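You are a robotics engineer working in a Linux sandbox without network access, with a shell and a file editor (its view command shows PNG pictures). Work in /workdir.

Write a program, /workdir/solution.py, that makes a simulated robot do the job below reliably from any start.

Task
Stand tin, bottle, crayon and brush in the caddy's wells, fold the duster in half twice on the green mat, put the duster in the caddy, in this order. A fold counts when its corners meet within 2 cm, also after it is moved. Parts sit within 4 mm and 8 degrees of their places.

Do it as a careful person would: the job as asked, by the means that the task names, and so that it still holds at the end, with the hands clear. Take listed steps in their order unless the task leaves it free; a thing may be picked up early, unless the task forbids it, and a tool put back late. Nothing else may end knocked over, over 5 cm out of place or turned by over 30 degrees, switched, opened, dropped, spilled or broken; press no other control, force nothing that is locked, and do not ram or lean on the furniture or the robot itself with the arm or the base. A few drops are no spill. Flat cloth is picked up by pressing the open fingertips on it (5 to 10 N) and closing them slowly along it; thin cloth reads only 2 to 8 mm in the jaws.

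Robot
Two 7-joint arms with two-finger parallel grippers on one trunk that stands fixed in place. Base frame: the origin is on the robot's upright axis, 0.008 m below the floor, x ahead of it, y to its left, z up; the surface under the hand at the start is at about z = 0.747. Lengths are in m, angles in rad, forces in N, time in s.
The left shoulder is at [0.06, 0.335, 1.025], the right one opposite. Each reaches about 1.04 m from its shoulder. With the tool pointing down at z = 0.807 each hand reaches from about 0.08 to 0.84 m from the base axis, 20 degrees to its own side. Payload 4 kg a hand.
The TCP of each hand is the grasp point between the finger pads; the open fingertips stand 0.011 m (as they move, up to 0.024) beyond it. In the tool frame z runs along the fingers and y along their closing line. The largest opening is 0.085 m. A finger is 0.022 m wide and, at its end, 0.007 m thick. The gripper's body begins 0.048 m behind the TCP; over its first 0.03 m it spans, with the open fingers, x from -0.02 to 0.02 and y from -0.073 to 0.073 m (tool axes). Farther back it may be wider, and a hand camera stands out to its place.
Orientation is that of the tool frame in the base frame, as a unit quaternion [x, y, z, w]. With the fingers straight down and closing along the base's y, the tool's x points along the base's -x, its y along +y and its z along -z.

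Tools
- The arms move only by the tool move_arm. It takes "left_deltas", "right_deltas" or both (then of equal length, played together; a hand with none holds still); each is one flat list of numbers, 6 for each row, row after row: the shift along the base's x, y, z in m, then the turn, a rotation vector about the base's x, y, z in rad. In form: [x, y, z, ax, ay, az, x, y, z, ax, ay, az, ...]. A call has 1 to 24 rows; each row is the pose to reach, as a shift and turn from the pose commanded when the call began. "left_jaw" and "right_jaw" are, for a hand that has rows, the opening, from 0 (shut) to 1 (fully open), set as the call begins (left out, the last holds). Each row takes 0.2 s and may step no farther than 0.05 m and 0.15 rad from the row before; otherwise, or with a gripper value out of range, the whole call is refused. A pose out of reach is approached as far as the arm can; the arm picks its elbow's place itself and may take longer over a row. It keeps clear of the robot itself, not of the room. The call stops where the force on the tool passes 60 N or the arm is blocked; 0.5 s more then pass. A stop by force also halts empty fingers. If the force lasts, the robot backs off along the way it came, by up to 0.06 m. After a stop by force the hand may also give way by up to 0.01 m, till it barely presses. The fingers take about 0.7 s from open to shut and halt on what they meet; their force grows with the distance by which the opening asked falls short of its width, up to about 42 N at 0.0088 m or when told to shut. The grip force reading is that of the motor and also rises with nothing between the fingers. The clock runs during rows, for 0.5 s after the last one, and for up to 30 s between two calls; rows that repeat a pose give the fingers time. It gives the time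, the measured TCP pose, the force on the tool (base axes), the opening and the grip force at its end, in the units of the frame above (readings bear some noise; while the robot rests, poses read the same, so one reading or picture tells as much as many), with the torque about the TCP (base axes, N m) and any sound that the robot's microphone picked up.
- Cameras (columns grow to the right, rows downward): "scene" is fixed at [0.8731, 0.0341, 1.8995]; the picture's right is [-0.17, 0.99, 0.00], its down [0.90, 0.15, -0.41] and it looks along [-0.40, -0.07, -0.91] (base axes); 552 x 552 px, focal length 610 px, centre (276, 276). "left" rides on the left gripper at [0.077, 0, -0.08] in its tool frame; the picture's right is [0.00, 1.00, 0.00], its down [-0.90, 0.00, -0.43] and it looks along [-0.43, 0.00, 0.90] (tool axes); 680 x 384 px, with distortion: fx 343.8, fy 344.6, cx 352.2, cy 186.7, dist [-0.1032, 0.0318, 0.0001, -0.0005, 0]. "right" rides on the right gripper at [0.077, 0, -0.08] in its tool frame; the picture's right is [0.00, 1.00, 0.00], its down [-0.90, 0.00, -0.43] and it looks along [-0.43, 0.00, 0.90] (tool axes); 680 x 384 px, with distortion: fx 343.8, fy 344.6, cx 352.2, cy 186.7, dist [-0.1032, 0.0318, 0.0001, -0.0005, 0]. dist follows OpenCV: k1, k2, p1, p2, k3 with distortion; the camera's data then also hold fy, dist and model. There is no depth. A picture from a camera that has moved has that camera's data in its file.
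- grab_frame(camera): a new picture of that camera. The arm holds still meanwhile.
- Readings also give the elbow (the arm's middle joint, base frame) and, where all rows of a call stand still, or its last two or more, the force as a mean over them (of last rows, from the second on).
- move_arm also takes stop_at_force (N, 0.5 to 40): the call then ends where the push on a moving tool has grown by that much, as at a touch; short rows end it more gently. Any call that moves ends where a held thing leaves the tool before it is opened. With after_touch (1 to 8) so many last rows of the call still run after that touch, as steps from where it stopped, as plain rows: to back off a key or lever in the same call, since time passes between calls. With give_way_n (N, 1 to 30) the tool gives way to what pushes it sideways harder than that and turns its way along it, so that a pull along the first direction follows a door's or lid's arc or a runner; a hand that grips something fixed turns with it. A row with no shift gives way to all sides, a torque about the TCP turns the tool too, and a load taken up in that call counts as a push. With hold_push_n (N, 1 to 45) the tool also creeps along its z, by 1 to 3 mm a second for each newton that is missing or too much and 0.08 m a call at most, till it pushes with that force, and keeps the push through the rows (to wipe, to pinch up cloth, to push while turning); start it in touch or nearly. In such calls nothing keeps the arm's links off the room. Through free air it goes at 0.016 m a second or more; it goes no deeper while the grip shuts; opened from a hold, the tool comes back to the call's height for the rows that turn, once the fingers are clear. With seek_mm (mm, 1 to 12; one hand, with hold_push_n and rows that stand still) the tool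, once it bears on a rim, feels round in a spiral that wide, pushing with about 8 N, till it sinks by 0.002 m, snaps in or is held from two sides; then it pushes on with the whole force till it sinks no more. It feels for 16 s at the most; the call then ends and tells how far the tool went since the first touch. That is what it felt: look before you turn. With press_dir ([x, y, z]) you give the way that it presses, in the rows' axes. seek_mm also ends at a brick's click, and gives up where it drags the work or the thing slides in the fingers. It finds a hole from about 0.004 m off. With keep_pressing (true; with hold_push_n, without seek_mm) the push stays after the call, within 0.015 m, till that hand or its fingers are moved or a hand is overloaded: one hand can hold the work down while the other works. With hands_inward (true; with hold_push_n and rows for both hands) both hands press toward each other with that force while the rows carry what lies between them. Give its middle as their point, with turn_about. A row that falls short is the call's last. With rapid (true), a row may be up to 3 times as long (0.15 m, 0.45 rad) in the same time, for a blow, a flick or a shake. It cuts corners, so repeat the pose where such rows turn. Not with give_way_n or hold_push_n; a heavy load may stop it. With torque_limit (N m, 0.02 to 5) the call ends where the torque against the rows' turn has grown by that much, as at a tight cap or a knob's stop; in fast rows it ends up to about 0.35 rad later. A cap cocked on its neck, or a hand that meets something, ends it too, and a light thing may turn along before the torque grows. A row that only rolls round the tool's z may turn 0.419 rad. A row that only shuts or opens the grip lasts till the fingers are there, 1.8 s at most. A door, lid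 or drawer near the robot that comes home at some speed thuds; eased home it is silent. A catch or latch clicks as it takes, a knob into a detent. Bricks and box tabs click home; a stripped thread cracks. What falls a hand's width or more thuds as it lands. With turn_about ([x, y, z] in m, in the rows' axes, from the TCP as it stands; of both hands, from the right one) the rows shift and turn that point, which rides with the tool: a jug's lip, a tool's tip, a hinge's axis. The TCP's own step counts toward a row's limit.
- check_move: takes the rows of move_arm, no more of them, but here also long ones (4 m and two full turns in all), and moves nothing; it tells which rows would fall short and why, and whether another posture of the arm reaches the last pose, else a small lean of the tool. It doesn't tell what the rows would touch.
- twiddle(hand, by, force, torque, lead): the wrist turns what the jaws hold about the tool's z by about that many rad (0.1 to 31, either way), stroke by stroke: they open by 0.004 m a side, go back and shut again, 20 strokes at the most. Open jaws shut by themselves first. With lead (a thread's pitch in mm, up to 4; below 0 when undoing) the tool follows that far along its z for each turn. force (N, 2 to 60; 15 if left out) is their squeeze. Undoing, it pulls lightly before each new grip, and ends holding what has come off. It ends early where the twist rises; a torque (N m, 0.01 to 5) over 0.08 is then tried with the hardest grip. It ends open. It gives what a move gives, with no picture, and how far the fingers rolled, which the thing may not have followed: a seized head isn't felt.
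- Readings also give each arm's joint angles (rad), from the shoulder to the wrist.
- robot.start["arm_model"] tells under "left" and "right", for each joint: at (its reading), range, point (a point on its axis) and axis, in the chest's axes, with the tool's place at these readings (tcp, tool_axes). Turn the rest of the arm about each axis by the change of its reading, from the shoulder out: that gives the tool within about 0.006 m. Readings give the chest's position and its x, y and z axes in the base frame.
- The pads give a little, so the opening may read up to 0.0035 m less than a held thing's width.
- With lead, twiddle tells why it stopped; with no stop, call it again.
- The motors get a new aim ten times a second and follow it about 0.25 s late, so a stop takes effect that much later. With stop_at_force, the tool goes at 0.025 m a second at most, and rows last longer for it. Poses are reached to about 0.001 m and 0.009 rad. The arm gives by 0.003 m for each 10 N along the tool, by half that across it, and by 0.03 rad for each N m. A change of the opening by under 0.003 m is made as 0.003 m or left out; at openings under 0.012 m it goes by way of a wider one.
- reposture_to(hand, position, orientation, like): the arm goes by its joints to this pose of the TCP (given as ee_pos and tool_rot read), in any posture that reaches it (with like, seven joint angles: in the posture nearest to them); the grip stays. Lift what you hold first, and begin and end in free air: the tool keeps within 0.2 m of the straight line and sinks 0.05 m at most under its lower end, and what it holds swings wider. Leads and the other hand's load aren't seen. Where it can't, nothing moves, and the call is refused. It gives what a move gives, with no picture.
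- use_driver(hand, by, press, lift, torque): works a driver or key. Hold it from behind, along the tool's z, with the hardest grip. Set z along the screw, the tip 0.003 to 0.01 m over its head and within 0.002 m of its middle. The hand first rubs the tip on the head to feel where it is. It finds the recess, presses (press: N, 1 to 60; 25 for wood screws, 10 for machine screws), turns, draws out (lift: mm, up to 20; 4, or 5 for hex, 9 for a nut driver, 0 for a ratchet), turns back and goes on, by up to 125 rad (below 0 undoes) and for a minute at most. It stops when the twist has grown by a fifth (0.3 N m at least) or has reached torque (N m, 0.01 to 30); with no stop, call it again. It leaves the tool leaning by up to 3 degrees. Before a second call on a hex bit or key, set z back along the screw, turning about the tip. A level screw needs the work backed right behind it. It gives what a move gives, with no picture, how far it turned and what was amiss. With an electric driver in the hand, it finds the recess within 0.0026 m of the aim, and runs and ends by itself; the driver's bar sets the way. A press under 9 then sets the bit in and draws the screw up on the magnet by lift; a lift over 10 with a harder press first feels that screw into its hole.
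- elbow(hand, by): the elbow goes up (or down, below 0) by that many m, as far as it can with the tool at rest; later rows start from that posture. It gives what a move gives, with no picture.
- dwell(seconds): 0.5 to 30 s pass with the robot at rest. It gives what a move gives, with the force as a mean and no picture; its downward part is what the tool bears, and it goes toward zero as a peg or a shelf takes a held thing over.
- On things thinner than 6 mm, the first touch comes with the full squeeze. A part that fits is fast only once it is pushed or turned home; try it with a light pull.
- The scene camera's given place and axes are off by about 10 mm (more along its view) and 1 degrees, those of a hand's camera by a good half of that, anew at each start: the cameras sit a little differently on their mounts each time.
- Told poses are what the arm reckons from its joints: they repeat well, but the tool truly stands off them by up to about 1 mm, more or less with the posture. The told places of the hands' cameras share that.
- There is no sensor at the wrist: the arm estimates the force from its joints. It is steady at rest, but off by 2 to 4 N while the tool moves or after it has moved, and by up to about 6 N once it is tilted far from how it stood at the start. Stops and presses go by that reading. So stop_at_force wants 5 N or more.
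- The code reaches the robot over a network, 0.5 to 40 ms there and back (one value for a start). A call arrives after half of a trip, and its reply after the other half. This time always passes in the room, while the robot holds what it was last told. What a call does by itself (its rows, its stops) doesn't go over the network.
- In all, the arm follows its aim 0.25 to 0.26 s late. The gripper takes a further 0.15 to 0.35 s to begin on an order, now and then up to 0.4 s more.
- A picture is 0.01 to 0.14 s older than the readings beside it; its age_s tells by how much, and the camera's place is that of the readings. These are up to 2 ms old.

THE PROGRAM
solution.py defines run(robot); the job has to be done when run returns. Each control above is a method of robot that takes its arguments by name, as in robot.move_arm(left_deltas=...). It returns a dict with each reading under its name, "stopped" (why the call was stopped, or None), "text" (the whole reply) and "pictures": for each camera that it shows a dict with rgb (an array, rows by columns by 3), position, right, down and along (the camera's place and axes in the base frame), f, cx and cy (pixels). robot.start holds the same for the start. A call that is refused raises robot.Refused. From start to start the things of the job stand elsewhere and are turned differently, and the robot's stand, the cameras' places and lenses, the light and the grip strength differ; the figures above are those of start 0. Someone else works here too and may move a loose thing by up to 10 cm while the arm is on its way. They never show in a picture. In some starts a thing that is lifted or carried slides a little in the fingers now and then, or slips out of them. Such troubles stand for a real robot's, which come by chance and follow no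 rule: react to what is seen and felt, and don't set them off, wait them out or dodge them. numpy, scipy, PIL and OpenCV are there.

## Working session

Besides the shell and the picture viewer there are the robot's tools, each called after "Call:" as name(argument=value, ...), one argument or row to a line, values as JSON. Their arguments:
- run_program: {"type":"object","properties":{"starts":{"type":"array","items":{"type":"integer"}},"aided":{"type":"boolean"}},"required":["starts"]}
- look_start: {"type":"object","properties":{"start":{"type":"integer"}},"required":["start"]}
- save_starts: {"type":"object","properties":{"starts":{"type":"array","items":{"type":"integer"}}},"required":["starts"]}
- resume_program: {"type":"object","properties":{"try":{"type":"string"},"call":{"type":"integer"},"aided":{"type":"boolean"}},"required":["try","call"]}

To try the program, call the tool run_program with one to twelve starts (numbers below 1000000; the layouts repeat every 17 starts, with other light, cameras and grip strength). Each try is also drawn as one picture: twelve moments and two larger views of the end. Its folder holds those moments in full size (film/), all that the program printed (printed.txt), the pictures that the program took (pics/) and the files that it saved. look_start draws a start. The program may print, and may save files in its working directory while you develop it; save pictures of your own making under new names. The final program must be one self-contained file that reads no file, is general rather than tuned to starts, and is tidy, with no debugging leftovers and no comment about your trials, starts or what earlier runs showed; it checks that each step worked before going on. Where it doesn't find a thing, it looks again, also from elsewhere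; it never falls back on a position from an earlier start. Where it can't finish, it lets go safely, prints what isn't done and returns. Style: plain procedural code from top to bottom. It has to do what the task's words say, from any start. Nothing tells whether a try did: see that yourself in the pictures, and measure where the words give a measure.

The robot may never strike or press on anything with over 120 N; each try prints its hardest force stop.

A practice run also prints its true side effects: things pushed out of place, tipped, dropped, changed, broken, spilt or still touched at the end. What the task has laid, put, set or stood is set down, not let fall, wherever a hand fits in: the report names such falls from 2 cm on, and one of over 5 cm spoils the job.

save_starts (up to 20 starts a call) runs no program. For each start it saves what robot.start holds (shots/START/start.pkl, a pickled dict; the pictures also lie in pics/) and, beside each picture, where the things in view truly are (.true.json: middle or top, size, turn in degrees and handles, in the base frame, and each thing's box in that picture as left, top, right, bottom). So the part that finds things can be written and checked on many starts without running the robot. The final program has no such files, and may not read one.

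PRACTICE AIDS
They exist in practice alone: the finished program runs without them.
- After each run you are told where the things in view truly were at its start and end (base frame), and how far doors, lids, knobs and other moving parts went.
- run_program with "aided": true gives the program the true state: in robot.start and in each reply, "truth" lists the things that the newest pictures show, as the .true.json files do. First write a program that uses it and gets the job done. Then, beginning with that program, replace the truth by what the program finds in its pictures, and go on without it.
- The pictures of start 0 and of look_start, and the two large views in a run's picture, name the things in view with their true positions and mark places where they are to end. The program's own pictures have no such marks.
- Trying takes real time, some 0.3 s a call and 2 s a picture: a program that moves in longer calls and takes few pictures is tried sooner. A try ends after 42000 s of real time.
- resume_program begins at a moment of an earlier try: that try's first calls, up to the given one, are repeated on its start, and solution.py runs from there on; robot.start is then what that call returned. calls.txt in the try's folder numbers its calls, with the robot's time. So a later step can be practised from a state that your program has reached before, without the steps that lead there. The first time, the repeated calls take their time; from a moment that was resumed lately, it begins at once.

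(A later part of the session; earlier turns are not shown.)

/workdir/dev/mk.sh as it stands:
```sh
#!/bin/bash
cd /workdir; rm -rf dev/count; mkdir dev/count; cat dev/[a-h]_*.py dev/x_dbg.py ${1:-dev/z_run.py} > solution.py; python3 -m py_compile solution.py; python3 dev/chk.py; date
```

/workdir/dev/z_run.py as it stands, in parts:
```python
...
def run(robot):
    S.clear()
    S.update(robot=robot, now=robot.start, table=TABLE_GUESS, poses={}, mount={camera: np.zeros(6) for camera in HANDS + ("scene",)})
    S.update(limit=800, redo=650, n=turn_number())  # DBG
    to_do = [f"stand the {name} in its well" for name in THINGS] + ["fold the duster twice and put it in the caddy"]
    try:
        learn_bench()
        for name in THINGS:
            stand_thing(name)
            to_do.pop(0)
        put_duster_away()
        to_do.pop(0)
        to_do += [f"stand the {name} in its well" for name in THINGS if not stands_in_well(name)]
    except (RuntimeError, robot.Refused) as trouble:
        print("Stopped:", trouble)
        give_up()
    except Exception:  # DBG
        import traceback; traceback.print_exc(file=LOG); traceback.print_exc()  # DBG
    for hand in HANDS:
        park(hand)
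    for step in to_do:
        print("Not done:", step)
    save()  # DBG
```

```bash
cd /workdir && cat dev/g_air.py dev/g_spread.py
```

```text
# ---------------------------------------------------------------- shaking the duster out

def hem_ridges(sight):
    """Places just inside the outline, each with the bearing that leads inward; first those likeliest to be on a bare hem, a little way from a corner."""
    line, choices = sight["line"], []
    shades = [cv2.GaussianBlur(contrast_image(view), (0, 0), 1.0) for view in sight["views"]]
    for i in range(0, len(line), 4):
        middle, along, stray = fit_line(np.take(line, i + np.arange(-13, 14), axis=0, mode="wrap"))
        inward = np.cross(UP, along)
        patch = middle + np.array([a * along + b * inward for a in np.arange(-0.026, 0.027, 0.003) for b in np.arange(0.006, 0.03, 0.003)])
        uneven = np.mean([np.linalg.norm(sample(shade, project(view, patch)).std(0)) for view, shade in zip(sight["views"], shades)])
        nearness = max((np.sqrt(corner["rating"]) * np.interp(np.linalg.norm(middle - corner["tip"]), [0.04, 0.07, 0.11, 0.14], [0, 1, 1, 0])
                        for corner in sight["corners"] if max(unit(middle - corner["tip"]) @ side for side in corner["sides"]) > 0.97), default=0.0)
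        choices.append(((0.1 + nearness) / np.sqrt(1 + (stray / 0.001) ** 2 + (uneven / 4) ** 2), middle + 0.017 * inward, bearing(-inward)))
    return [choice[1:] for choice in sorted(choices, key=lambda choice: -choice[0])]


def side_pose(point, around, distance, dip=0.0):
    """The pose from which the right hand's camera, beneath the hand, looks across at the point from this far and this far around."""
    axes = tool_axes(0.3 * around - np.pi / 2, dip - LEVEL)
    return point - distance * heading(np.pi / 2 + around) + (0.2 * dip - 0.06) * UP - axes @ [0.077, 0, -0.08], axes


def hanging_cloth(view):
    """1 where the duster shows in a picture taken across the room, whose grey walls give the white balance."""
    if "hanging" not in view:
        rgb = cv2.GaussianBlur(view["rgb"].astype(np.float32) / 255, (0, 0), 0.7)
        _, sat, value = cv2.split(cv2.cvtColor(rgb, cv2.COLOR_RGB2HSV))
        grey = np.median(np.vstack([rgb[(sat < 0.3) & (value > 0.2) & (value < 0.9)], np.ones((1, 3), np.float32)]), 0)
        hue, sat, _ = cv2.split(cv2.cvtColor(rgb / grey, cv2.COLOR_RGB2HSV))
        view["hanging"] = (hue + 8 * sat > 43.5) & (hue < 70) & (sat > 0.2)
    return view["hanging"]


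def lowest_point(views, centre, half, step):
    """The lowest point of the hanging duster within this box, as all these pictures agree on it; or None."""
    grid = centre + np.stack(np.meshgrid(*[np.arange(-each, each + step / 2, step) for each in half], indexing="ij"), -1)
    solid = np.all([sample(hanging_cloth(view), project(view, grid)) > 0.1 for view in views], 0)
    points = grid[solid & largest_patch(ndimage.binary_dilation(solid))]
    if len(points) < 50 or points[:, 2].min() < grid[..., 2].min() + step:
        return None
    return points[points[:, 2] < points[:, 2].min() + 0.003].mean(0)


def corner_width(view, middle):
    """How broad the lowest corner of the duster that hangs about this point looks from the side."""
    tip = lowest_point([view], middle, (0.15, 0, 0.16), 0.003)
    show('scan', tip)  # DBG
    if tip is None:
        return np.inf
    return 0.001 * sample(hanging_cloth(view), project(view, tip + 0.025 * UP + np.outer(np.arange(-0.05, 0.05, 0.001), [1, 0, 0]))).sum()


def take_lowest_corner(place):
    """Turn the duster that hangs from the left hand over this place till its lowest corner is edge on, and close the right hand on that.

    Tells whether it holds it."""
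    def turn_to(yaw, wait):
        return carry_cloth(["left"], [(place, HANG, yaw - wrist_yaw("left"), 0.0)], wait=wait)

    middle, axes, widths = at_height(place, 0.32), tool_axes(-np.pi / 2, -LEVEL), {}
    reposture("right", *side_pose(middle, 0.0, 0.34), like=[0.0, 0.6, 0.0, 1.7, -1.4, 1.5, -0.6])
    for yaw in HANGING_YAWS:
        if not turn_to(yaw, 2):
            return False
        widths[yaw] = corner_width(look("right"), middle)
    print('   widths', np.round(list(widths.values()), 3))  # DBG
    for yaw in sorted(widths, key=widths.get)[:3]:
        if not (go("right", *side_pose(middle, 0.0, 0.34), JAW) and turn_to(yaw, 6)):
            return False
        views = [look("right")]
        tip = lowest_point(views, middle, (0.15, 0, 0.16), 0.003)
        show('far', tip)  # DBG
        if tip is None:
            return False
        for around, dip in ((0.55, 0.25), (0.0, 0.6), (-0.55, 0.25)):
            go("right", *side_pose(tip, around, 0.25, dip), wait=2)
            views.append(look("right"))
        for short in (0.07, 0.0):
            tip = lowest_point(views + ([] if short else [look("right")]), tip, (0.09, 0.11, 0.07), 0.002)
            if tip is None or not go("right", *holding_at(tip + (0.015 - short / 3) * UP + (0.035 - short) * axes[:, 2], axes), speed=0.12, wait=2):
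                return False
        look("right"); show('in jaws', tip)  # DBG
        set_jaw("right", 0.03, wait=3)
        look("right"); show('half', tip)  # DBG
        set_jaw("right", 0.0)
        print('ACT', 'c' if holds_cloth("right") else 'o', opening("right"))  # DBG
        if holds_cloth("right"):
            return True
    return False


def holding_at(point, axes):
    """The tool pose that has the shut fingertips at this point."""
    return point - tip_reach(0) * axes[:, 2], axes


def hand_over(top):
    """Raise the right hand's corner to this point, the duster's other end coming down, and let that go.

    The right hand ends pointing so far down that one hem hangs straight from its fingertips. Tells whether it held."""
    upper, lower = fingertips("left"), fingertips("right")
    scale = min(np.linalg.norm(upper - lower) / 0.285, 1.0)
    aside, bow = top + scale * np.array([-0.05, 0.2, -0.16]), scale * np.array([-0.06, 0.08, 0])
    if not move(speed=0.16, wait=1,
                left=[holding_at((upper + aside) / 2 + bow, tool_axes(-0.5, 0.7)), holding_at(aside, tool_axes(-1.0, 0.7))],
                right=[holding_at((lower + top) / 2, turn([LEVEL, 0, 0]) @ tool_axes(0.0)), holding_at(top, tool_axes(np.pi / 2, STOOP))]):
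        return False
    set_jaw("left", JAW)
    shift("left", [0.02, 0.05, 0.06])
    return holds_cloth("right")


def run_down_hem():
    """Put the left hand's fingers loosely round the hem under the right hand's corner, slide them down to the next corner and close them.

    Tells whether both hands hold."""
    def oc(tag):  # DBG
        look("left"); show(tag, None); c = tr('duster', 'own_corners'); p, a = tool_pose("left")  # DBG
        if np.ndim(c): print('      C', mm((c[np.argmax(c[:, 2])] - fingertips("right")) @ tool_pose("right")[1]), 'BD', mm((c[np.argsort(c[:, 2])[1:3]] - fingertips("left")) @ a).tolist())  # DBG
    corner, hem = fingertips("right") + np.array([[0.015, 0, -0.033], [-0.011, 0, -0.005]]) @ tool_pose("right")[1].T
    entry, axes = hem + [0, -0.019, -0.018], tool_axes(-np.pi / 2, LEVEL)
    if not go("left", *holding_at(entry + [0, 0.11, 0], axes), 0.04, wait=3):
        return False
    if not go("left", *holding_at(entry, axes), speed=0.08, wait=1):
        return False
    oc('round')  # DBG
    set_jaw("left", 0.007)
    for point in (entry - 0.05 * UP, corner + [0, 0.045, 0.035 - SIDE]):
        if not any(go("left", *holding_at(point, axes), 0.007, speed=0.07) for _ in range(3)):
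            return False
    set_jaw("left", 0.0)
    oc('shut')  # DBG
    return all(map(holds_cloth, HANDS))


def lay_by_hem():
    """Swing the hem that the hands hold from upright to level, lay the duster out away from the robot, and let go.

    The left hand holds some way inside the hem, so it keeps lower in the air and farther back on the mat."""
    work, ahead = S["work"], heading(S["work"][2])
    chord, start = fingertips("left") - fingertips("right"), (fingertips("left") + fingertips("right")) / 2
    steps = [(start + part * (placed(work, [-0.12, 0, 0.42]) - start), part, UP) for part in np.linspace(0, 1, 7)[1:]]
    drops = [(placed(work, [0.135 - back, 0, height]), 1.0, outside) for back, height, outside in (
        (0.35, 0.33, UP), (0.33, 0.29, UP), (0.24, 0.22, UP), (0.02, 0.03, ahead), (0.0, 0.012, ahead))]
    for marks in (steps, drops):
        paths = {hand: [] for hand in HANDS}
        for middle, part, outside in marks:
            level = np.cross(UP, ahead) - 0.17 * outside
            half = np.linalg.norm(chord) / 2 * unit(np.sin(part * np.pi / 2) * level + np.cos(part * np.pi / 2) * unit(chord))
            lean = STOOP * np.cross(heading(np.pi / 2 - part * np.pi / 4), UP)
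            for hand, axes in (("left", tool_axes(part * work[2] - np.pi / 2, LEVEL * (1 - part))),
                               ("right", turn(lean) @ tool_axes(np.pi / 2 + part * (work[2] - 0.75 * np.pi)))):
                point = middle - SENSE[hand] * half
                paths[hand].append(reaching_pose(hand, point, point[2] - S["table"] - 0.006, axes) if part > 0.6 else holding_at(point, axes))
        if not (move(speed=0.1, wait=2, **paths) and all(map(holds_cloth, HANDS))):
            return
    release(["left"], 0.05 * ahead)


def shake_out(spot, ridge):
    """Hang the duster from this place, take its lowest corner and the next one, and lay it out by the hem between them."""
    place = at_height([0.56, max(S["work"][1] - 0.05, 0.1)], 0)
    park("right")
    if (take_cloth({"left": (spot, ridge)}, 0.0, either_way=False) and hang_up(["left"], HANGING_YAWS[0] - wrist_yaw("left"), place, HANG)
            and take_lowest_corner(place) and hand_over(place + [-0.08, 0, 0.51]) and run_down_hem()):
        print('ACT h')  # DBG
        lay_by_hem()


# ---------------------------------------------------------------- spreading the duster

def corner_toward(sight, out):
    """The corner at which the outline reaches farthest along `out`, or None where it ends blunt."""
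    farthest = (sight["line"] @ out).max(initial=-1)
    pointed = [corner for corner in sight["corners"] if corner["pointed"] and corner["tip"] @ out > farthest - 0.008 and corner["inward"] @ out < -0.85]
    return max(pointed, key=lambda corner: corner["rating"], default=None)


def fetch_duster(sight):
    """Lift the duster by any place at which the fingers have room, and lay it on the workplace."""
    spots = level_grid(sight["line"].mean(0), 0.2, 0.015, 0).reshape(-1, 3)
    border = sight["line"][:, :2].astype(np.float32)
    inside = np.array([cv2.pointPolygonTest(border, (float(x), float(y)), True) for x, y, _ in spots])
    for spot in spots[np.argsort(-inside)[:np.sum(inside > 0.012)]]:
        for hand in sorted(HANDS, key=lambda each: np.linalg.norm(spot - SHOULDER[each])):
            for ridge in bearing(spot - SHOULDER[hand]) + np.array([0, 0.8, -0.8]):
                if ground(spot) < CADDY_TOP and pinch_axes(hand, spot, ridge) is not None:
                    print('   fetch', hand)  # DBG
                    park(other_hand(hand))
                    if take_cloth({hand: (spot, ridge)}, 0.0):
                        direction = heading(S["work"][2] + 0.8)
                        lay_out([hand], 0.0, at_height(S["work"], 0) + 0.19 * direction, direction, 0.24, over=0.18)
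                    return


def lay_anew(sight, choice):
    """Shake the duster out, lifting it by one of the best places at its edge; where the left hand finds none, fetch it first."""
    ridges = [(spot, ridge) for spot, ridge in hem_ridges(sight) if abs(wrap(ridge - bearing(spot - SHOULDER["left"]) + 0.25)) < 2.6
              and not ground(spot) and pinch_axes("left", spot, ridge, either_way=False) is not None]
    if len(ridges) > 5:
        shake_out(*ridges[2 * choice])
    else:
        fetch_duster(sight)
    put_down()


def put_down():
    """Lay down what the hands still hold of the duster, let go, and draw the fingers out of it.

    An empty hand close by comes down with the other, as the duster may be caught on it."""
    holding = [hand for hand in HANDS if holds_cloth(hand)]
    held = fingertips(holding[-1]) if holding else at_height(S["work"], 0)
    hands = [hand for hand in HANDS if np.linalg.norm((fingertips(hand) - held)[:2]) < 0.32]
    if held[2] > S["table"] + 0.11 or ground(held):
        move(wait=3, jaws={other_hand(holding[-1]): 0.03}, **standing(HANDS))
        way = 0.13 if local(S["work"], held)[0] < 0.06 else -0.13
        marks = [(held, np.clip(held[2] - S["table"], 0.3, 0.45)), (placed(S["work"], [-way, 0, 0]), 0.3), (placed(S["work"], [way, 0, 0]), 0.012)]
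        move(speed=0.15, **{hand: [reaching_pose(hand, spot - SENSE[hand] * (len(hands) - 1) * np.array([0, 0.11, 0]), height, tool_axes(-0.8 * SENSE[hand]))
                                   for spot, height in marks] for hand in hands})
    elif held[2] > S["table"] + 0.02:
        move(speed=0.08, **{hand: [reaching_pose(hand, fingertips(hand), 0.01, tool_pose(hand)[1])] for hand in holding})
    unpinch(HANDS)


def diagonals(sight):
    """The four directions in which the corners of a nearly open duster should point, anticlockwise."""
    angle = np.radians(cv2.minAreaRect((1000 * sight["line"][:, :2]).astype(np.float32))[2])
    return [heading(angle + np.pi / 4 + quarter * np.pi / 2) for quarter in range(4)]


def dog_ear(sight, out):
    """For the corner of the nearly open duster that should point along `out`: where it is folded, how deep, and the way it unfolds."""
    line = sight["line"]
    line = line[np.linalg.norm(line - line[np.argmax(line @ out)], axis=1) < 0.12]
    frame = [0, 0, bearing(out) - np.pi / 4]
    square = placed(frame, local(frame, line).max(0))
    gaps = np.linalg.norm(line - square, axis=1)
    near = line[gaps < gaps.min() + 0.004].mean(0)
    return near, gaps.min(), unit((square - near) * [1, 1, 0] + 0.01 * out)


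def pull_flat(ways):
    """Draw two opposite corners apart, each from a start to an end."""
    ways = dict(zip(hands_for(ways[0][0], ways[1][0]), ways))
    travel_both({hand: touch_pose(hand, ways[hand][0], 0.12) for hand in HANDS}, 0.0)
    drag(ways)


def spread_duster(centre, anew):
    """Get the duster to lie open and flat on the mat; with `anew` it is laid out at least once. Gives its corners, anticlockwise."""
    pulls, misses = 0, 0
    rim = placed(S["caddy"], outline(*CADDY_HALF, 0, 0, 0.01)[0])
    for round_ in range(ROUNDS):
        if S["now"]["time"] > S.get('limit', 1e9): break  # DBG
        sight = see_duster(centre)
        centre, outs, share = sight["line"].mean(0), diagonals(sight), sight["area"] / SIDE ** 2
        corners = [corner_toward(sight, out) for out in outs]
        ears = [dog_ear(sight, out) for out in outs]
        tips = np.array([corner["tip"] if corner else near + depth * out for corner, (near, depth, out) in zip(corners, ears)])
        folded = [0.0 if corner else ear[1] for corner, ear in zip(corners, ears)]
        sides = np.linalg.norm(tips - np.roll(tips, 1, 0), axis=1)
        spans = np.linalg.norm(tips[:2] - tips[2:], axis=1)
        lenience = 0.002 * min(misses, 6)
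        free = sight["clear"].all() and np.linalg.norm(sight["line"][:, None] - rim, axis=-1).min() > 0.03
        nearly = free and not anew and share > 0.82 and max(folded) < 0.012 + lenience
        print('ROUND', round_, S["now"]["time"], 'area %.2f' % share, ''.join(str(int(bool(c))) for c in corners), 'h', mm([end_height(sight["views"], ear[0], out) for ear, out in zip(ears, outs)]), 'depth', mm([e[1] for e in ears]), mm(sides), mm(spans), free, kinks() if share > .8 else '')  # DBG
        if nearly and share > 0.96 - 4 * lenience and sides.min() > SIDE - 0.008 - lenience and np.ptp(spans) < 0.008 + lenience:
            return tips
        if nearly and pulls < 2:
            ways = [(tip - (0.021 + depth) * out, tips.mean(0) + (SIDE / np.sqrt(2) - 0.019 - depth) * out)
                    for tip, depth, out in zip(tips, folded, outs)]
            for first in np.argsort(spans):
                pull_flat(ways[first::2])
            pulls, misses = pulls + 1, misses + pulls
        else:
            lay_anew(sight, round_ % 3)
            centre, anew, pulls, misses = at_height(S["work"], 0), False, 0, misses + (share > 0.88)
    raise RuntimeError("the duster would not lie flat")
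```

```bash
cd /workdir && cat dev/h_fold.py
```

```text
# ---------------------------------------------------------------- folding the duster

def bounds(sight, along):
    """The middle of the smallest rectangle round the outline, that of its axes which is nearest to `along`, and its size along and across that."""
    angle = np.radians(cv2.minAreaRect((1000 * sight["line"][:, :2]).astype(np.float32))[2])
    frame = [0, 0, bearing(along) + wrap(angle - bearing(along), np.pi / 2)]
    points = local(frame, sight["line"])
    return placed(frame, (points.min(0) + points.max(0)) / 2), heading(frame[2]), np.ptp(points, axis=0)[:2]


def fold_once(tips):
    """Lift the open duster by its middle line, so that its halves hang together, and lay them down as one.

    The crease comes toward the robot, and the right hand keeps hold of it. Gives the sight of it and the way the crease faces, or None."""
    centre = at_height(workplace([0.56, 0.19, 0], 0.04), 0)
    middles = (tips + np.roll(tips, 1, 0)) / 2
    k = np.argmax(local(S["work"], middles)[:, 1])
    line = middles[k] - middles[k - 2]
    along, crease = unit(line + np.cross(UP, middles[k - 1] - middles[k - 3])), -heading(bearing(centre + [0.2, 0, 0]))
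    spin = wrap(bearing(crease) - np.pi / 2 - bearing(along))
    ridges = {hand: (tips.mean(0) - SENSE[hand] * (line @ along / 2 - 0.035) * along, bearing(along)) for hand in HANDS}
    if not (take_cloth(ridges, spin, either_way=False) and lay_out(HANDS, spin, centre + 0.06 * crease, crease, SIDE / 2 - 0.02, comb=0.04, roll=0.45, over=0.01)):
        return None
    release(["left"], 0.045 * crease)
    travel("left", *overlook("left", centre), JAW)
    sight = read_duster([look("left")], centre, 0.36)
    if sight["area"] < 0.38 * SIDE ** 2:
        return None
    _, crease, size = bounds(sight, crease)
    print('FOLD1', size.round(3), 'area %.3f' % (sight["area"] / SIDE ** 2), gaps())  # DBG
    return (sight, crease) if np.hypot(2 * size[0] - SIDE, size[1] - SIDE) < 0.03 else None


def farthest(line, out):
    """The tip of an outline along `out`; where two layers end a little apart, the point between their tips."""
    return np.mean([line[np.argmax(line @ heading(bearing(out) + aside))] for aside in (-0.5, 0.5)], 0)


def corner_of(hand, near, first, second):
    """The outermost corner of the layers near this place along two directions, from the hand's camera; or None."""
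    line = read_duster([look(hand)], near, 0.08)["line"]
    if not len(line):
        return None
    line = line[np.linalg.norm(line - line[np.argmax(line @ (first + second))], axis=1) < 0.035]
    return at_height((line @ first).max() * first + (line @ second).max() * second, 0)


def corner_on_pad(hand, out):
    """How far the corner that lies on the finger toward `out` reaches up its pad, and beyond its middle; or None."""
    (place, axes), view = tool_pose(hand), look(hand)
    beyond, depth = [each.ravel() for each in np.meshgrid(np.arange(-0.004, 0.045, 0.0005), np.arange(0.004, 0.04, 0.0005))]
    pad = np.stack([beyond, np.full_like(depth, np.sign(axes[:, 1] @ out) * (opening(hand) / 2 - 0.002)), tip_reach(opening(hand)) - depth], 1)
    cloth = sample(colours(view)["cloth"], project(view, place + pad @ axes.T)) > 0.9
    k = np.argmax(np.where(cloth, beyond + depth, -1))
    return (depth[k], beyond[k]) if cloth.sum() > 100 else None


def scoop_pose(spot, along, out, height=0.002, width=JAW):
    """The tool pose that leans toward `out`, with its camera toward `along` and its lower fingertip at the spot."""
    axes = turn(SCOOP * np.cross(UP, out)) @ tool_axes(bearing(along))
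    return tip_pose(spot - width / 2 * np.cos(SCOOP) * out, height, axes, width)


def scoop_jaws(hand, spot, along, out, width):
    """Bring the jaws to this opening in steps, the lower finger staying at the spot."""
    for step in np.linspace(opening(hand), width, int(abs(width - opening(hand)) / 0.015) + 2)[1:]:
        if step > opening(hand):
            go(hand, *scoop_pose(spot, along, out, 0.004, step))
        set_jaw(hand, step, wait=2 if step else 4)
        go(hand, *scoop_pose(spot, along, out, 0.004, step))


def trace_crease(corner, along, out):
    """Let the crease run through the right hand's opened fingers up to this corner, and close on it there."""
    spot = corner - 0.016 * out - 0.018 * along
    held = at_height(fingertips("right"), 0)
    scoop_jaws("right", held, along, out, 0.028)
    if not go("right", *scoop_pose(spot - 0.05 * along, along, out, width=0.028), speed=0.06, wait=1):
        return False
    corner = corner_of("right", corner, along, out)
    if corner is None:
        return False
    spot += ((corner - spot) @ along - 0.018) * along
    go("right", *scoop_pose(spot, along, out, width=0.028), speed=0.04, wait=1)
    S['oc']('crease', "right")  # DBG
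    scoop_jaws("right", spot, along, out, 0.0)
    return holds_cloth("right", TWO_LAYERS)


def trace_hem(spot, corner, along, out):
    """Slip a finger of the left hand under the hem where it is raised, run it along to the corner, and close on both layers.

    Gives where the corner is in the fingers, as corner_on_pad does."""
    way_in = [scoop_pose(spot + step, along, out, height) for step, height in (
        (0.08 * out, 0.1), (0.06 * out, 0.02), (0.04 * out, 0.002), (0.0, 0.002), (0.025 * along, 0.002))]
    if not (travel("left", *way_in[0], JAW) and move(speed=0.07, wait=1, left=way_in[1:])):
        return None
    corner = corner_of("left", corner, along, out)
    if corner is None:
        return None
    spot = corner - 0.012 * along - 0.015 * out
    grip = go("left", *scoop_pose(spot, along, out), speed=0.04, wait=1) and corner_on_pad("left", out)
    S['oc']('traced %s' % mm(grip or 0), "left")  # DBG
    if grip:
        scoop_jaws("left", spot, along, out, 0.0)
    return grip if holds_cloth("left", TWO_LAYERS) else None


def fold_again(sight, crease):
    """Take the left end of the halved duster by its crease and its loose corners, and turn that half over onto the other.

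    Tells whether the hands held it all the way."""
    way = np.cross(UP, crease)
    closed, loose, target = [farthest(sight["line"], unit(out)) for out in (crease - way, -crease - way, way - crease)]
    oc = watcher(target, way)  # DBG
    S['oc'] = oc  # DBG

    def axes(hand, angle):
        if hand == "left":
            return turn((0.6 * np.cos(angle) + 0.15) * np.cross(way, UP)) @ tool_axes(bearing(-crease))
        return turn(0.65 * np.cross(UP, crease)) @ tool_axes(bearing(-way) - angle)

    def turn_over(marks):
        goals = {"left": target - (np.clip(grip[0], 0.012, 0.021) - 0.008) * way + grip[1] * crease, "right": target - 0.017 * way + (SIDE / 2 - 0.028) * crease}
        return move(speed=0.08, wait=1, **{hand: [
            reaching_pose(hand, starts[hand] + part * (goals[hand] - starts[hand]), height, axes(hand, angle))
            for part, height, angle in marks] for hand in HANDS}) and all(map(holds_cloth, HANDS))

    travel("left", *scoop_pose(closed - 0.14 * way - 0.08 * crease, -crease, -way, 0.15))
    if not trace_crease(closed, -way, crease):
        return False
    starts = {"right": fingertips("right") + 0.01 * way - 0.02 * crease}
    go("right", *reaching_pose("right", starts["right"], 0.065, axes("right", 0.3)), speed=0.05, wait=1)
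    grip = trace_hem(starts["right"] - 0.018 * crease, loose, -crease, -way)
    if not grip:
        return False
    oc('closed', 'left')  # DBG
    starts["left"] = fingertips("left")
    if not turn_over([(0.15, 0.045, 1.0), (0.35, 0.085, 1.4), (0.55, 0.095, 1.9), (0.75, 0.07, 2.4), (0.88, 0.04, 2.8)]):
        return False
    target = corner_of("left", target, way, -crease)
    oc('aim %s' % target, 'left')  # DBG
    if target is None or not turn_over([(1.0, 0.005, 3.14)]):
        return False
    oc('down', 'left')  # DBG
    set_jaw("right", 0.016)
    go("right", *reaching_pose("right", fingertips("right") + 0.02 * crease, 0.01, axes("right", 3.14), 0.016), speed=0.05)
    go("right", *reaching_pose("right", fingertips("right") + 0.03 * crease + 0.02 * way, 0.05, axes("right", 3.14), 0.016), speed=0.05)
    oc('right off', 'left')  # DBG
    park("right")
    shift("left", 0.003 * UP, width=0.014, wait=4)
    go("left", *reaching_pose("left", fingertips("left") + 0.012 * way, 0.04, axes("left", 3.14), 0.016), speed=0.05)
    oc('away', 'left')  # DBG
    return True


def take_folded(sight, crease):
    """Raise the folded duster's closed corner with the left hand, run a finger of the right under the creases to their end, and close on it.

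    Tells whether the right hand holds all layers there."""
    way = np.cross(UP, crease)
    out, along, slant = unit(crease + way), unit(way - crease), (turn(0.15 * UP) @ way, turn(0.15 * UP) @ crease)
    closed, corner = farthest(sight["line"], -along), farthest(sight["line"], out)
    oc = watcher(farthest(sight["line"], along), way)  # DBG
    park("left")
    waiting = corner - 0.06 * way + 0.07 * crease
    reposture("right", *scoop_pose(waiting, *slant, 0.13), like=[0.9, 0.6, 0.0, 2.0, -1.0, -0.5, -1.4])
    if not (go("right", *scoop_pose(waiting, *slant, 0.08), JAW) and nip_corner("left", closed, -along, -out)):
        return False
    oc('nipped', 'left')  # DBG
    held, axes = closed - 0.005 * crease, turn(0.65 * np.cross(way, UP)) @ tool_axes(bearing(-out) - 0.15)
    go("left", *reaching_pose("left", held, 0.07, axes), speed=0.05, wait=1)
    oc('raised', 'right', 0.12)  # DBG
    line = read_duster([look("right")], corner, 0.12)["line"]
    if not (len(line) and holds_cloth("left")):
        return False
    corner = farthest(line, out)
    edge = heading(bearing(corner - held))
    entry, spot = held + 0.05 * edge - 0.014 * crease, corner - 0.016 * out + 0.008 * along
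    if not move(speed=0.06, right=[scoop_pose(place, *slant, height) for place, height in (
            (entry + 0.06 * crease + 0.03 * way, 0.02), (entry + 0.05 * crease, 0.002), (entry, 0.002), (entry, 0.002),
            (corner - 0.045 * edge - 0.018 * crease, 0.002))]):
        shift("right", 0.04 * way + 0.01 * crease + 0.003 * UP, speed=0.08)
        return False
    go("left", *reaching_pose("left", held - 0.026 * along, 0.008, axes), speed=0.05)
    oc('under', 'right', 0.1)  # DBG
    move(speed=0.04, wait=1, right=[scoop_pose(spot - 0.012 * way, *slant), scoop_pose(spot, along, out)])
    print('on pad', mm(corner_on_pad("right", out) or 0)); oc('traced', 'right')  # DBG
    scoop_jaws("right", spot, along, out, 0.0)
    set_jaw("left", 0.016)
    shift("left", -0.04 * way + 0.03 * UP, speed=0.06)
    park("left")
    if not (holds_cloth("right") and carry_cloth(["right"], [(spot - 0.025 * out, 0.045, 0.0, 0.5 * along)], speed=0.06, wait=1)):
        return False
    view = look("right")
    left_lying = sample(colours(view)["cloth"], project(view, level_grid(spot - 0.004 * out, 0.008, 0.002, 0.001))).mean()
    oc('lifted %.2f' % left_lying, 'right', 0.1)  # DBG
    if left_lying > 0.3:
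        go("right", *scoop_pose(spot, along, out, 0.006, 0.0), speed=0.06)
    return left_lying <= 0.3


def lay_in_tray(out):
    """Hang the folded duster from the held corner, which points along `out`, and draw it into the tray over a corner of the rim.

    It is laid with its underside up, so that a flap which droops on that side can't be turned under.
    Tells whether it lies there as it was folded."""
    hold, length, tray = at_height(fingertips("right"), 0), SIDE / np.sqrt(2) - 0.028, placed(S["caddy"], TRAY)
    direction = min((heading(S["caddy"][2] + quarter * np.pi / 4) for quarter in (1, 3)), key=lambda each: each @ out)
    lifts = [(hold - back * out, height, 0.0, roll * np.cross(UP, out)) for back, height, roll in (
        (0.01, 0.07, 0.4), (0.09, length, 0.1), (0.1, length + 0.1, 0.0))]
    spin = wrap(bearing(-direction) - bearing(out))
    if not (carry_cloth(["right"], lifts, speed=0.08, wait=2) and lay_out(
            ["right"], spin, tray + 0.072 * direction - 0.004 * np.cross(UP, direction), direction, length, roll=0.4, floor=TRAY_FLOOR + 0.002, over=0.08)):
        return False
    print('LAID', opening('right'))  # DBG
    release(["right"], 0.025 * direction)
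    sight = see_duster(tray)
    size, reach = bounds(sight, direction)[2], np.abs(local(S["caddy"], sight["line"]) - TRAY)[:, :2].max()
    print('STOWED', size.round(3), 'area %.3f' % (sight["area"] / SIDE ** 2), gaps(), round(reach, 3), 'off', mm(local([*tray[:2], bearing(direction)], bounds(sight, direction)[0])), 'turn %.0f' % np.degrees(wrap(bearing(bounds(sight, direction)[1]) - S["caddy"][2], np.pi / 2)))  # DBG
    print('   own', own(direction))  # DBG
    return np.abs(size - SIDE / 2).max() < 0.025 and reach < TRAY_HALF + 0.008


def stow_duster(sight, crease):
    """Take the twice folded duster off the mat and lay it in the tray. Tells whether it lies there as it was folded."""
    for _ in range(4):
        check_caddy([0, 0, CADDY_TOP])
        sight = see_duster(sight["line"].mean(0))
        _, crease, size = bounds(sight, crease)
        print('FOLD2', size.round(3), 'area %.3f' % (sight["area"] / SIDE ** 2), gaps(), own(np.cross(UP, crease)))  # DBG
        if np.abs(size - SIDE / 2).max() > 0.018:
            return False
        if take_folded(sight, crease):
            return lay_in_tray(unit(crease + np.cross(UP, crease)))
        put_down()
    return False


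def put_duster_away():
    """Spread the duster, fold it twice and stow it; where a step goes wrong, begin again with spreading it."""
    S["work"] = workplace([0.53, 0.12, 0], 0.07)
    print('CLOTH', S["work"].round(3))  # DBG
    for attempt in range(8):
        tips = spread_duster(np.vstack([S["heap"], at_height(S["work"], 0)]).mean(0), anew=attempt > 0)
        print('FLAT', S["now"]["time"])  # DBG
        halved = fold_once(tips)
        if halved and fold_again(*halved) and stow_duster(*halved):
            return
        print('REDO', S["now"]["time"], [opening(h) for h in HANDS]); peek()  # DBG
        put_down()
        if S["now"]["time"] > S.get('redo', 1e9): break  # DBG
    raise RuntimeError("the duster would not stay folded")
```

```bash
cd /workdir && sed -i 's/limit=800, redo=650/limit=1300, redo=1100/' dev/z_run.py && dev/mk.sh && cp -r dev bak/dev_125 2>/dev/null; df -h /workdir | tail -1; du -sh runs bak; cat dev/s.py; cat dev/hh.py; cat dev/w.sh; cat dev/tag.py
```

```text
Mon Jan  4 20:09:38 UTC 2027
/dev/vda        252G   14G   68G  17% /
12G	runs
208M	bak
import sys,glob,re
for R in sorted(glob.glob('/workdir/runs/%s*'%sys.argv[1])):
    o=[];v=''
    for l in open(R+'/log.txt'):
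        if ' V {' in l: v=l.split('V ')[1].strip()
        elif 'CLOTH' in l: o=[]
        elif 'ROUND' in l: o.append(' '+re.search(r'area (\S+)',l).group(1).replace('0.','').replace('1.0','10'))
        elif 'by hem' in l: o.append('O' if 'over' in l else 'H')
        elif 'kite' in l: m=re.search(r'kite \[\[ *(\d+)',l); o.append('K'+(m.group(1)[:2] if m else '-'))
        elif 'fetch' in l: o.append('F')
        elif 'ACT' in l: o.append(l.split('ACT')[1].split()[0])
        elif 'pinched' in l and ', 0.0)' in l: o.append('x')
        elif 'left the tool' in l: o.append('!')
        elif '!stop' in l and o: o.append('#')
        elif '!short' in l and o and o[-1]!='~': o.append('~')
        elif 'FOLD1' in l or 'FOLD2' in l or 'STOWED' in l: o.append('\n       %s:%s %s'%(l.split()[0],l.split()[1],(re.findall(r'\[[^]]*\]',l)[0]+str(re.findall(r'gaps \[[^]]*\]',l)))))
        elif 'REDO' in l: o.append(' REDO\n     ')
        elif 'CYCLE' in l: o.append(' <%d>\n   '%l.count('True'))
        elif 'Stopped' in l or 'Error' in l: o.append(' '+l.strip()[:50])
    print(R[14:],v,''.join(o))
import sys,glob,re,cv2,numpy as np
# table of shake-outs; writes montage of (half, round, shut, result) for those selected
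rows=[]
for P in sys.argv[2:]:
  for R in sorted(glob.glob('/workdir/runs/%s*'%P)):
    d={}
    for l in open(R+'/log.txt'):
        if not l[:3].strip().isdigit(): continue
        n=int(l.split()[0])
        if 'ROUND' in l:
            a=float(re.search(r'area (\S+)',l).group(1))
            if 'shut' in d: rows.append((R,d,n,a))
            d={'a0':a,'n0':n}
        elif ' half ' in l: d['half']=n; d['h']=' '.join(l.split('half')[1].split()[:-2])
        elif ' round None' in l: d['round']=n
        elif ' shut None' in l: d['shut']=n; d['w']=l.split('None')[1].strip()
        elif ' C [' in l: d['C2' if 'shut' in d else 'C1']=l[4:].strip()
sel=[]
for R,d,n,a in rows:
    print(R[14:],d['shut'],d['a0'],'->',a,'|',d.get('h'),'|',d.get('C1'),'|',d.get('C2','').split('BD')[-1],d['w'])
    if eval(sys.argv[1]): sel+=[cv2.imread('%s/d%03d.png'%(R,k)) for k in (d['half'],d['round'],d['shut'],n)]
if sel:
    sel+=[np.zeros_like(sel[0])]*(-len(sel)%8)
    cv2.imwrite('/workdir/dev/t.png',cv2.resize(np.vstack([np.hstack(sel[i:i+8]) for i in range(0,len(sel),8)]),None,fx=.68,fy=.68,interpolation=cv2.INTER_AREA))
#!/bin/bash
# w.sh scale ncols run[:first[:last]]... ; only the pictures of rounds unless ALL=1
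cd /workdir; python3 - "$@" <<'P'
import sys,glob,cv2,re,os,numpy as np
sc,nc=float(sys.argv[1]),int(sys.argv[2]); ims=[]
for a in sys.argv[3:]:
    R,*ab=a.split(':'); ab=[int(x) for x in ab]+[0,9999][len(ab):]; R='runs/'+R
    ns={int(l.split()[0]) for l in open(R+'/log.txt') if re.search('ROUND|FOLD|STOWED',l)}
    ims+=[cv2.imread(f) for f in sorted(glob.glob(R+'/d[0-9]*.png')) for n in [int(f.split('/d')[-1][:3])] if ab[0]<=n<=ab[1] and (os.environ.get('ALL') or n in ns)]
    if not os.environ.get('PACK'): ims+=[np.zeros((360,360,3),np.uint8)]*(-len(ims)%nc)
ims+=[np.zeros((360,360,3),np.uint8)]*(-len(ims)%nc)
o=np.vstack([np.hstack(ims[i:i+nc]) for i in range(0,len(ims),nc)]);cv2.imwrite('dev/t.png',cv2.resize(o,None,fx=sc,fy=sc,interpolation=cv2.INTER_AREA))
P
import sys,re,cv2,numpy as np,glob
pat,sc,nc=sys.argv[1],float(sys.argv[2]),int(sys.argv[3]); ims=[]
for R in sys.argv[4:]:
  for R in sorted(glob.glob('/workdir/runs/'+R+'*')):
    ims+=[cv2.imread('%s/d%03d.png'%(R,int(l.split()[0]))) for l in open(R+'/log.txt') if re.search(pat,l)]
ims=[i for i in ims if i is not None]
ims+=[np.zeros_like(ims[0])]*(-len(ims)%nc)
o=np.vstack([np.hstack(ims[i:i+nc]) for i in range(0,len(ims),nc)]);cv2.imwrite('/workdir/dev/t.png',cv2.resize(o,None,fx=sc,fy=sc,interpolation=cv2.INTER_AREA))
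```

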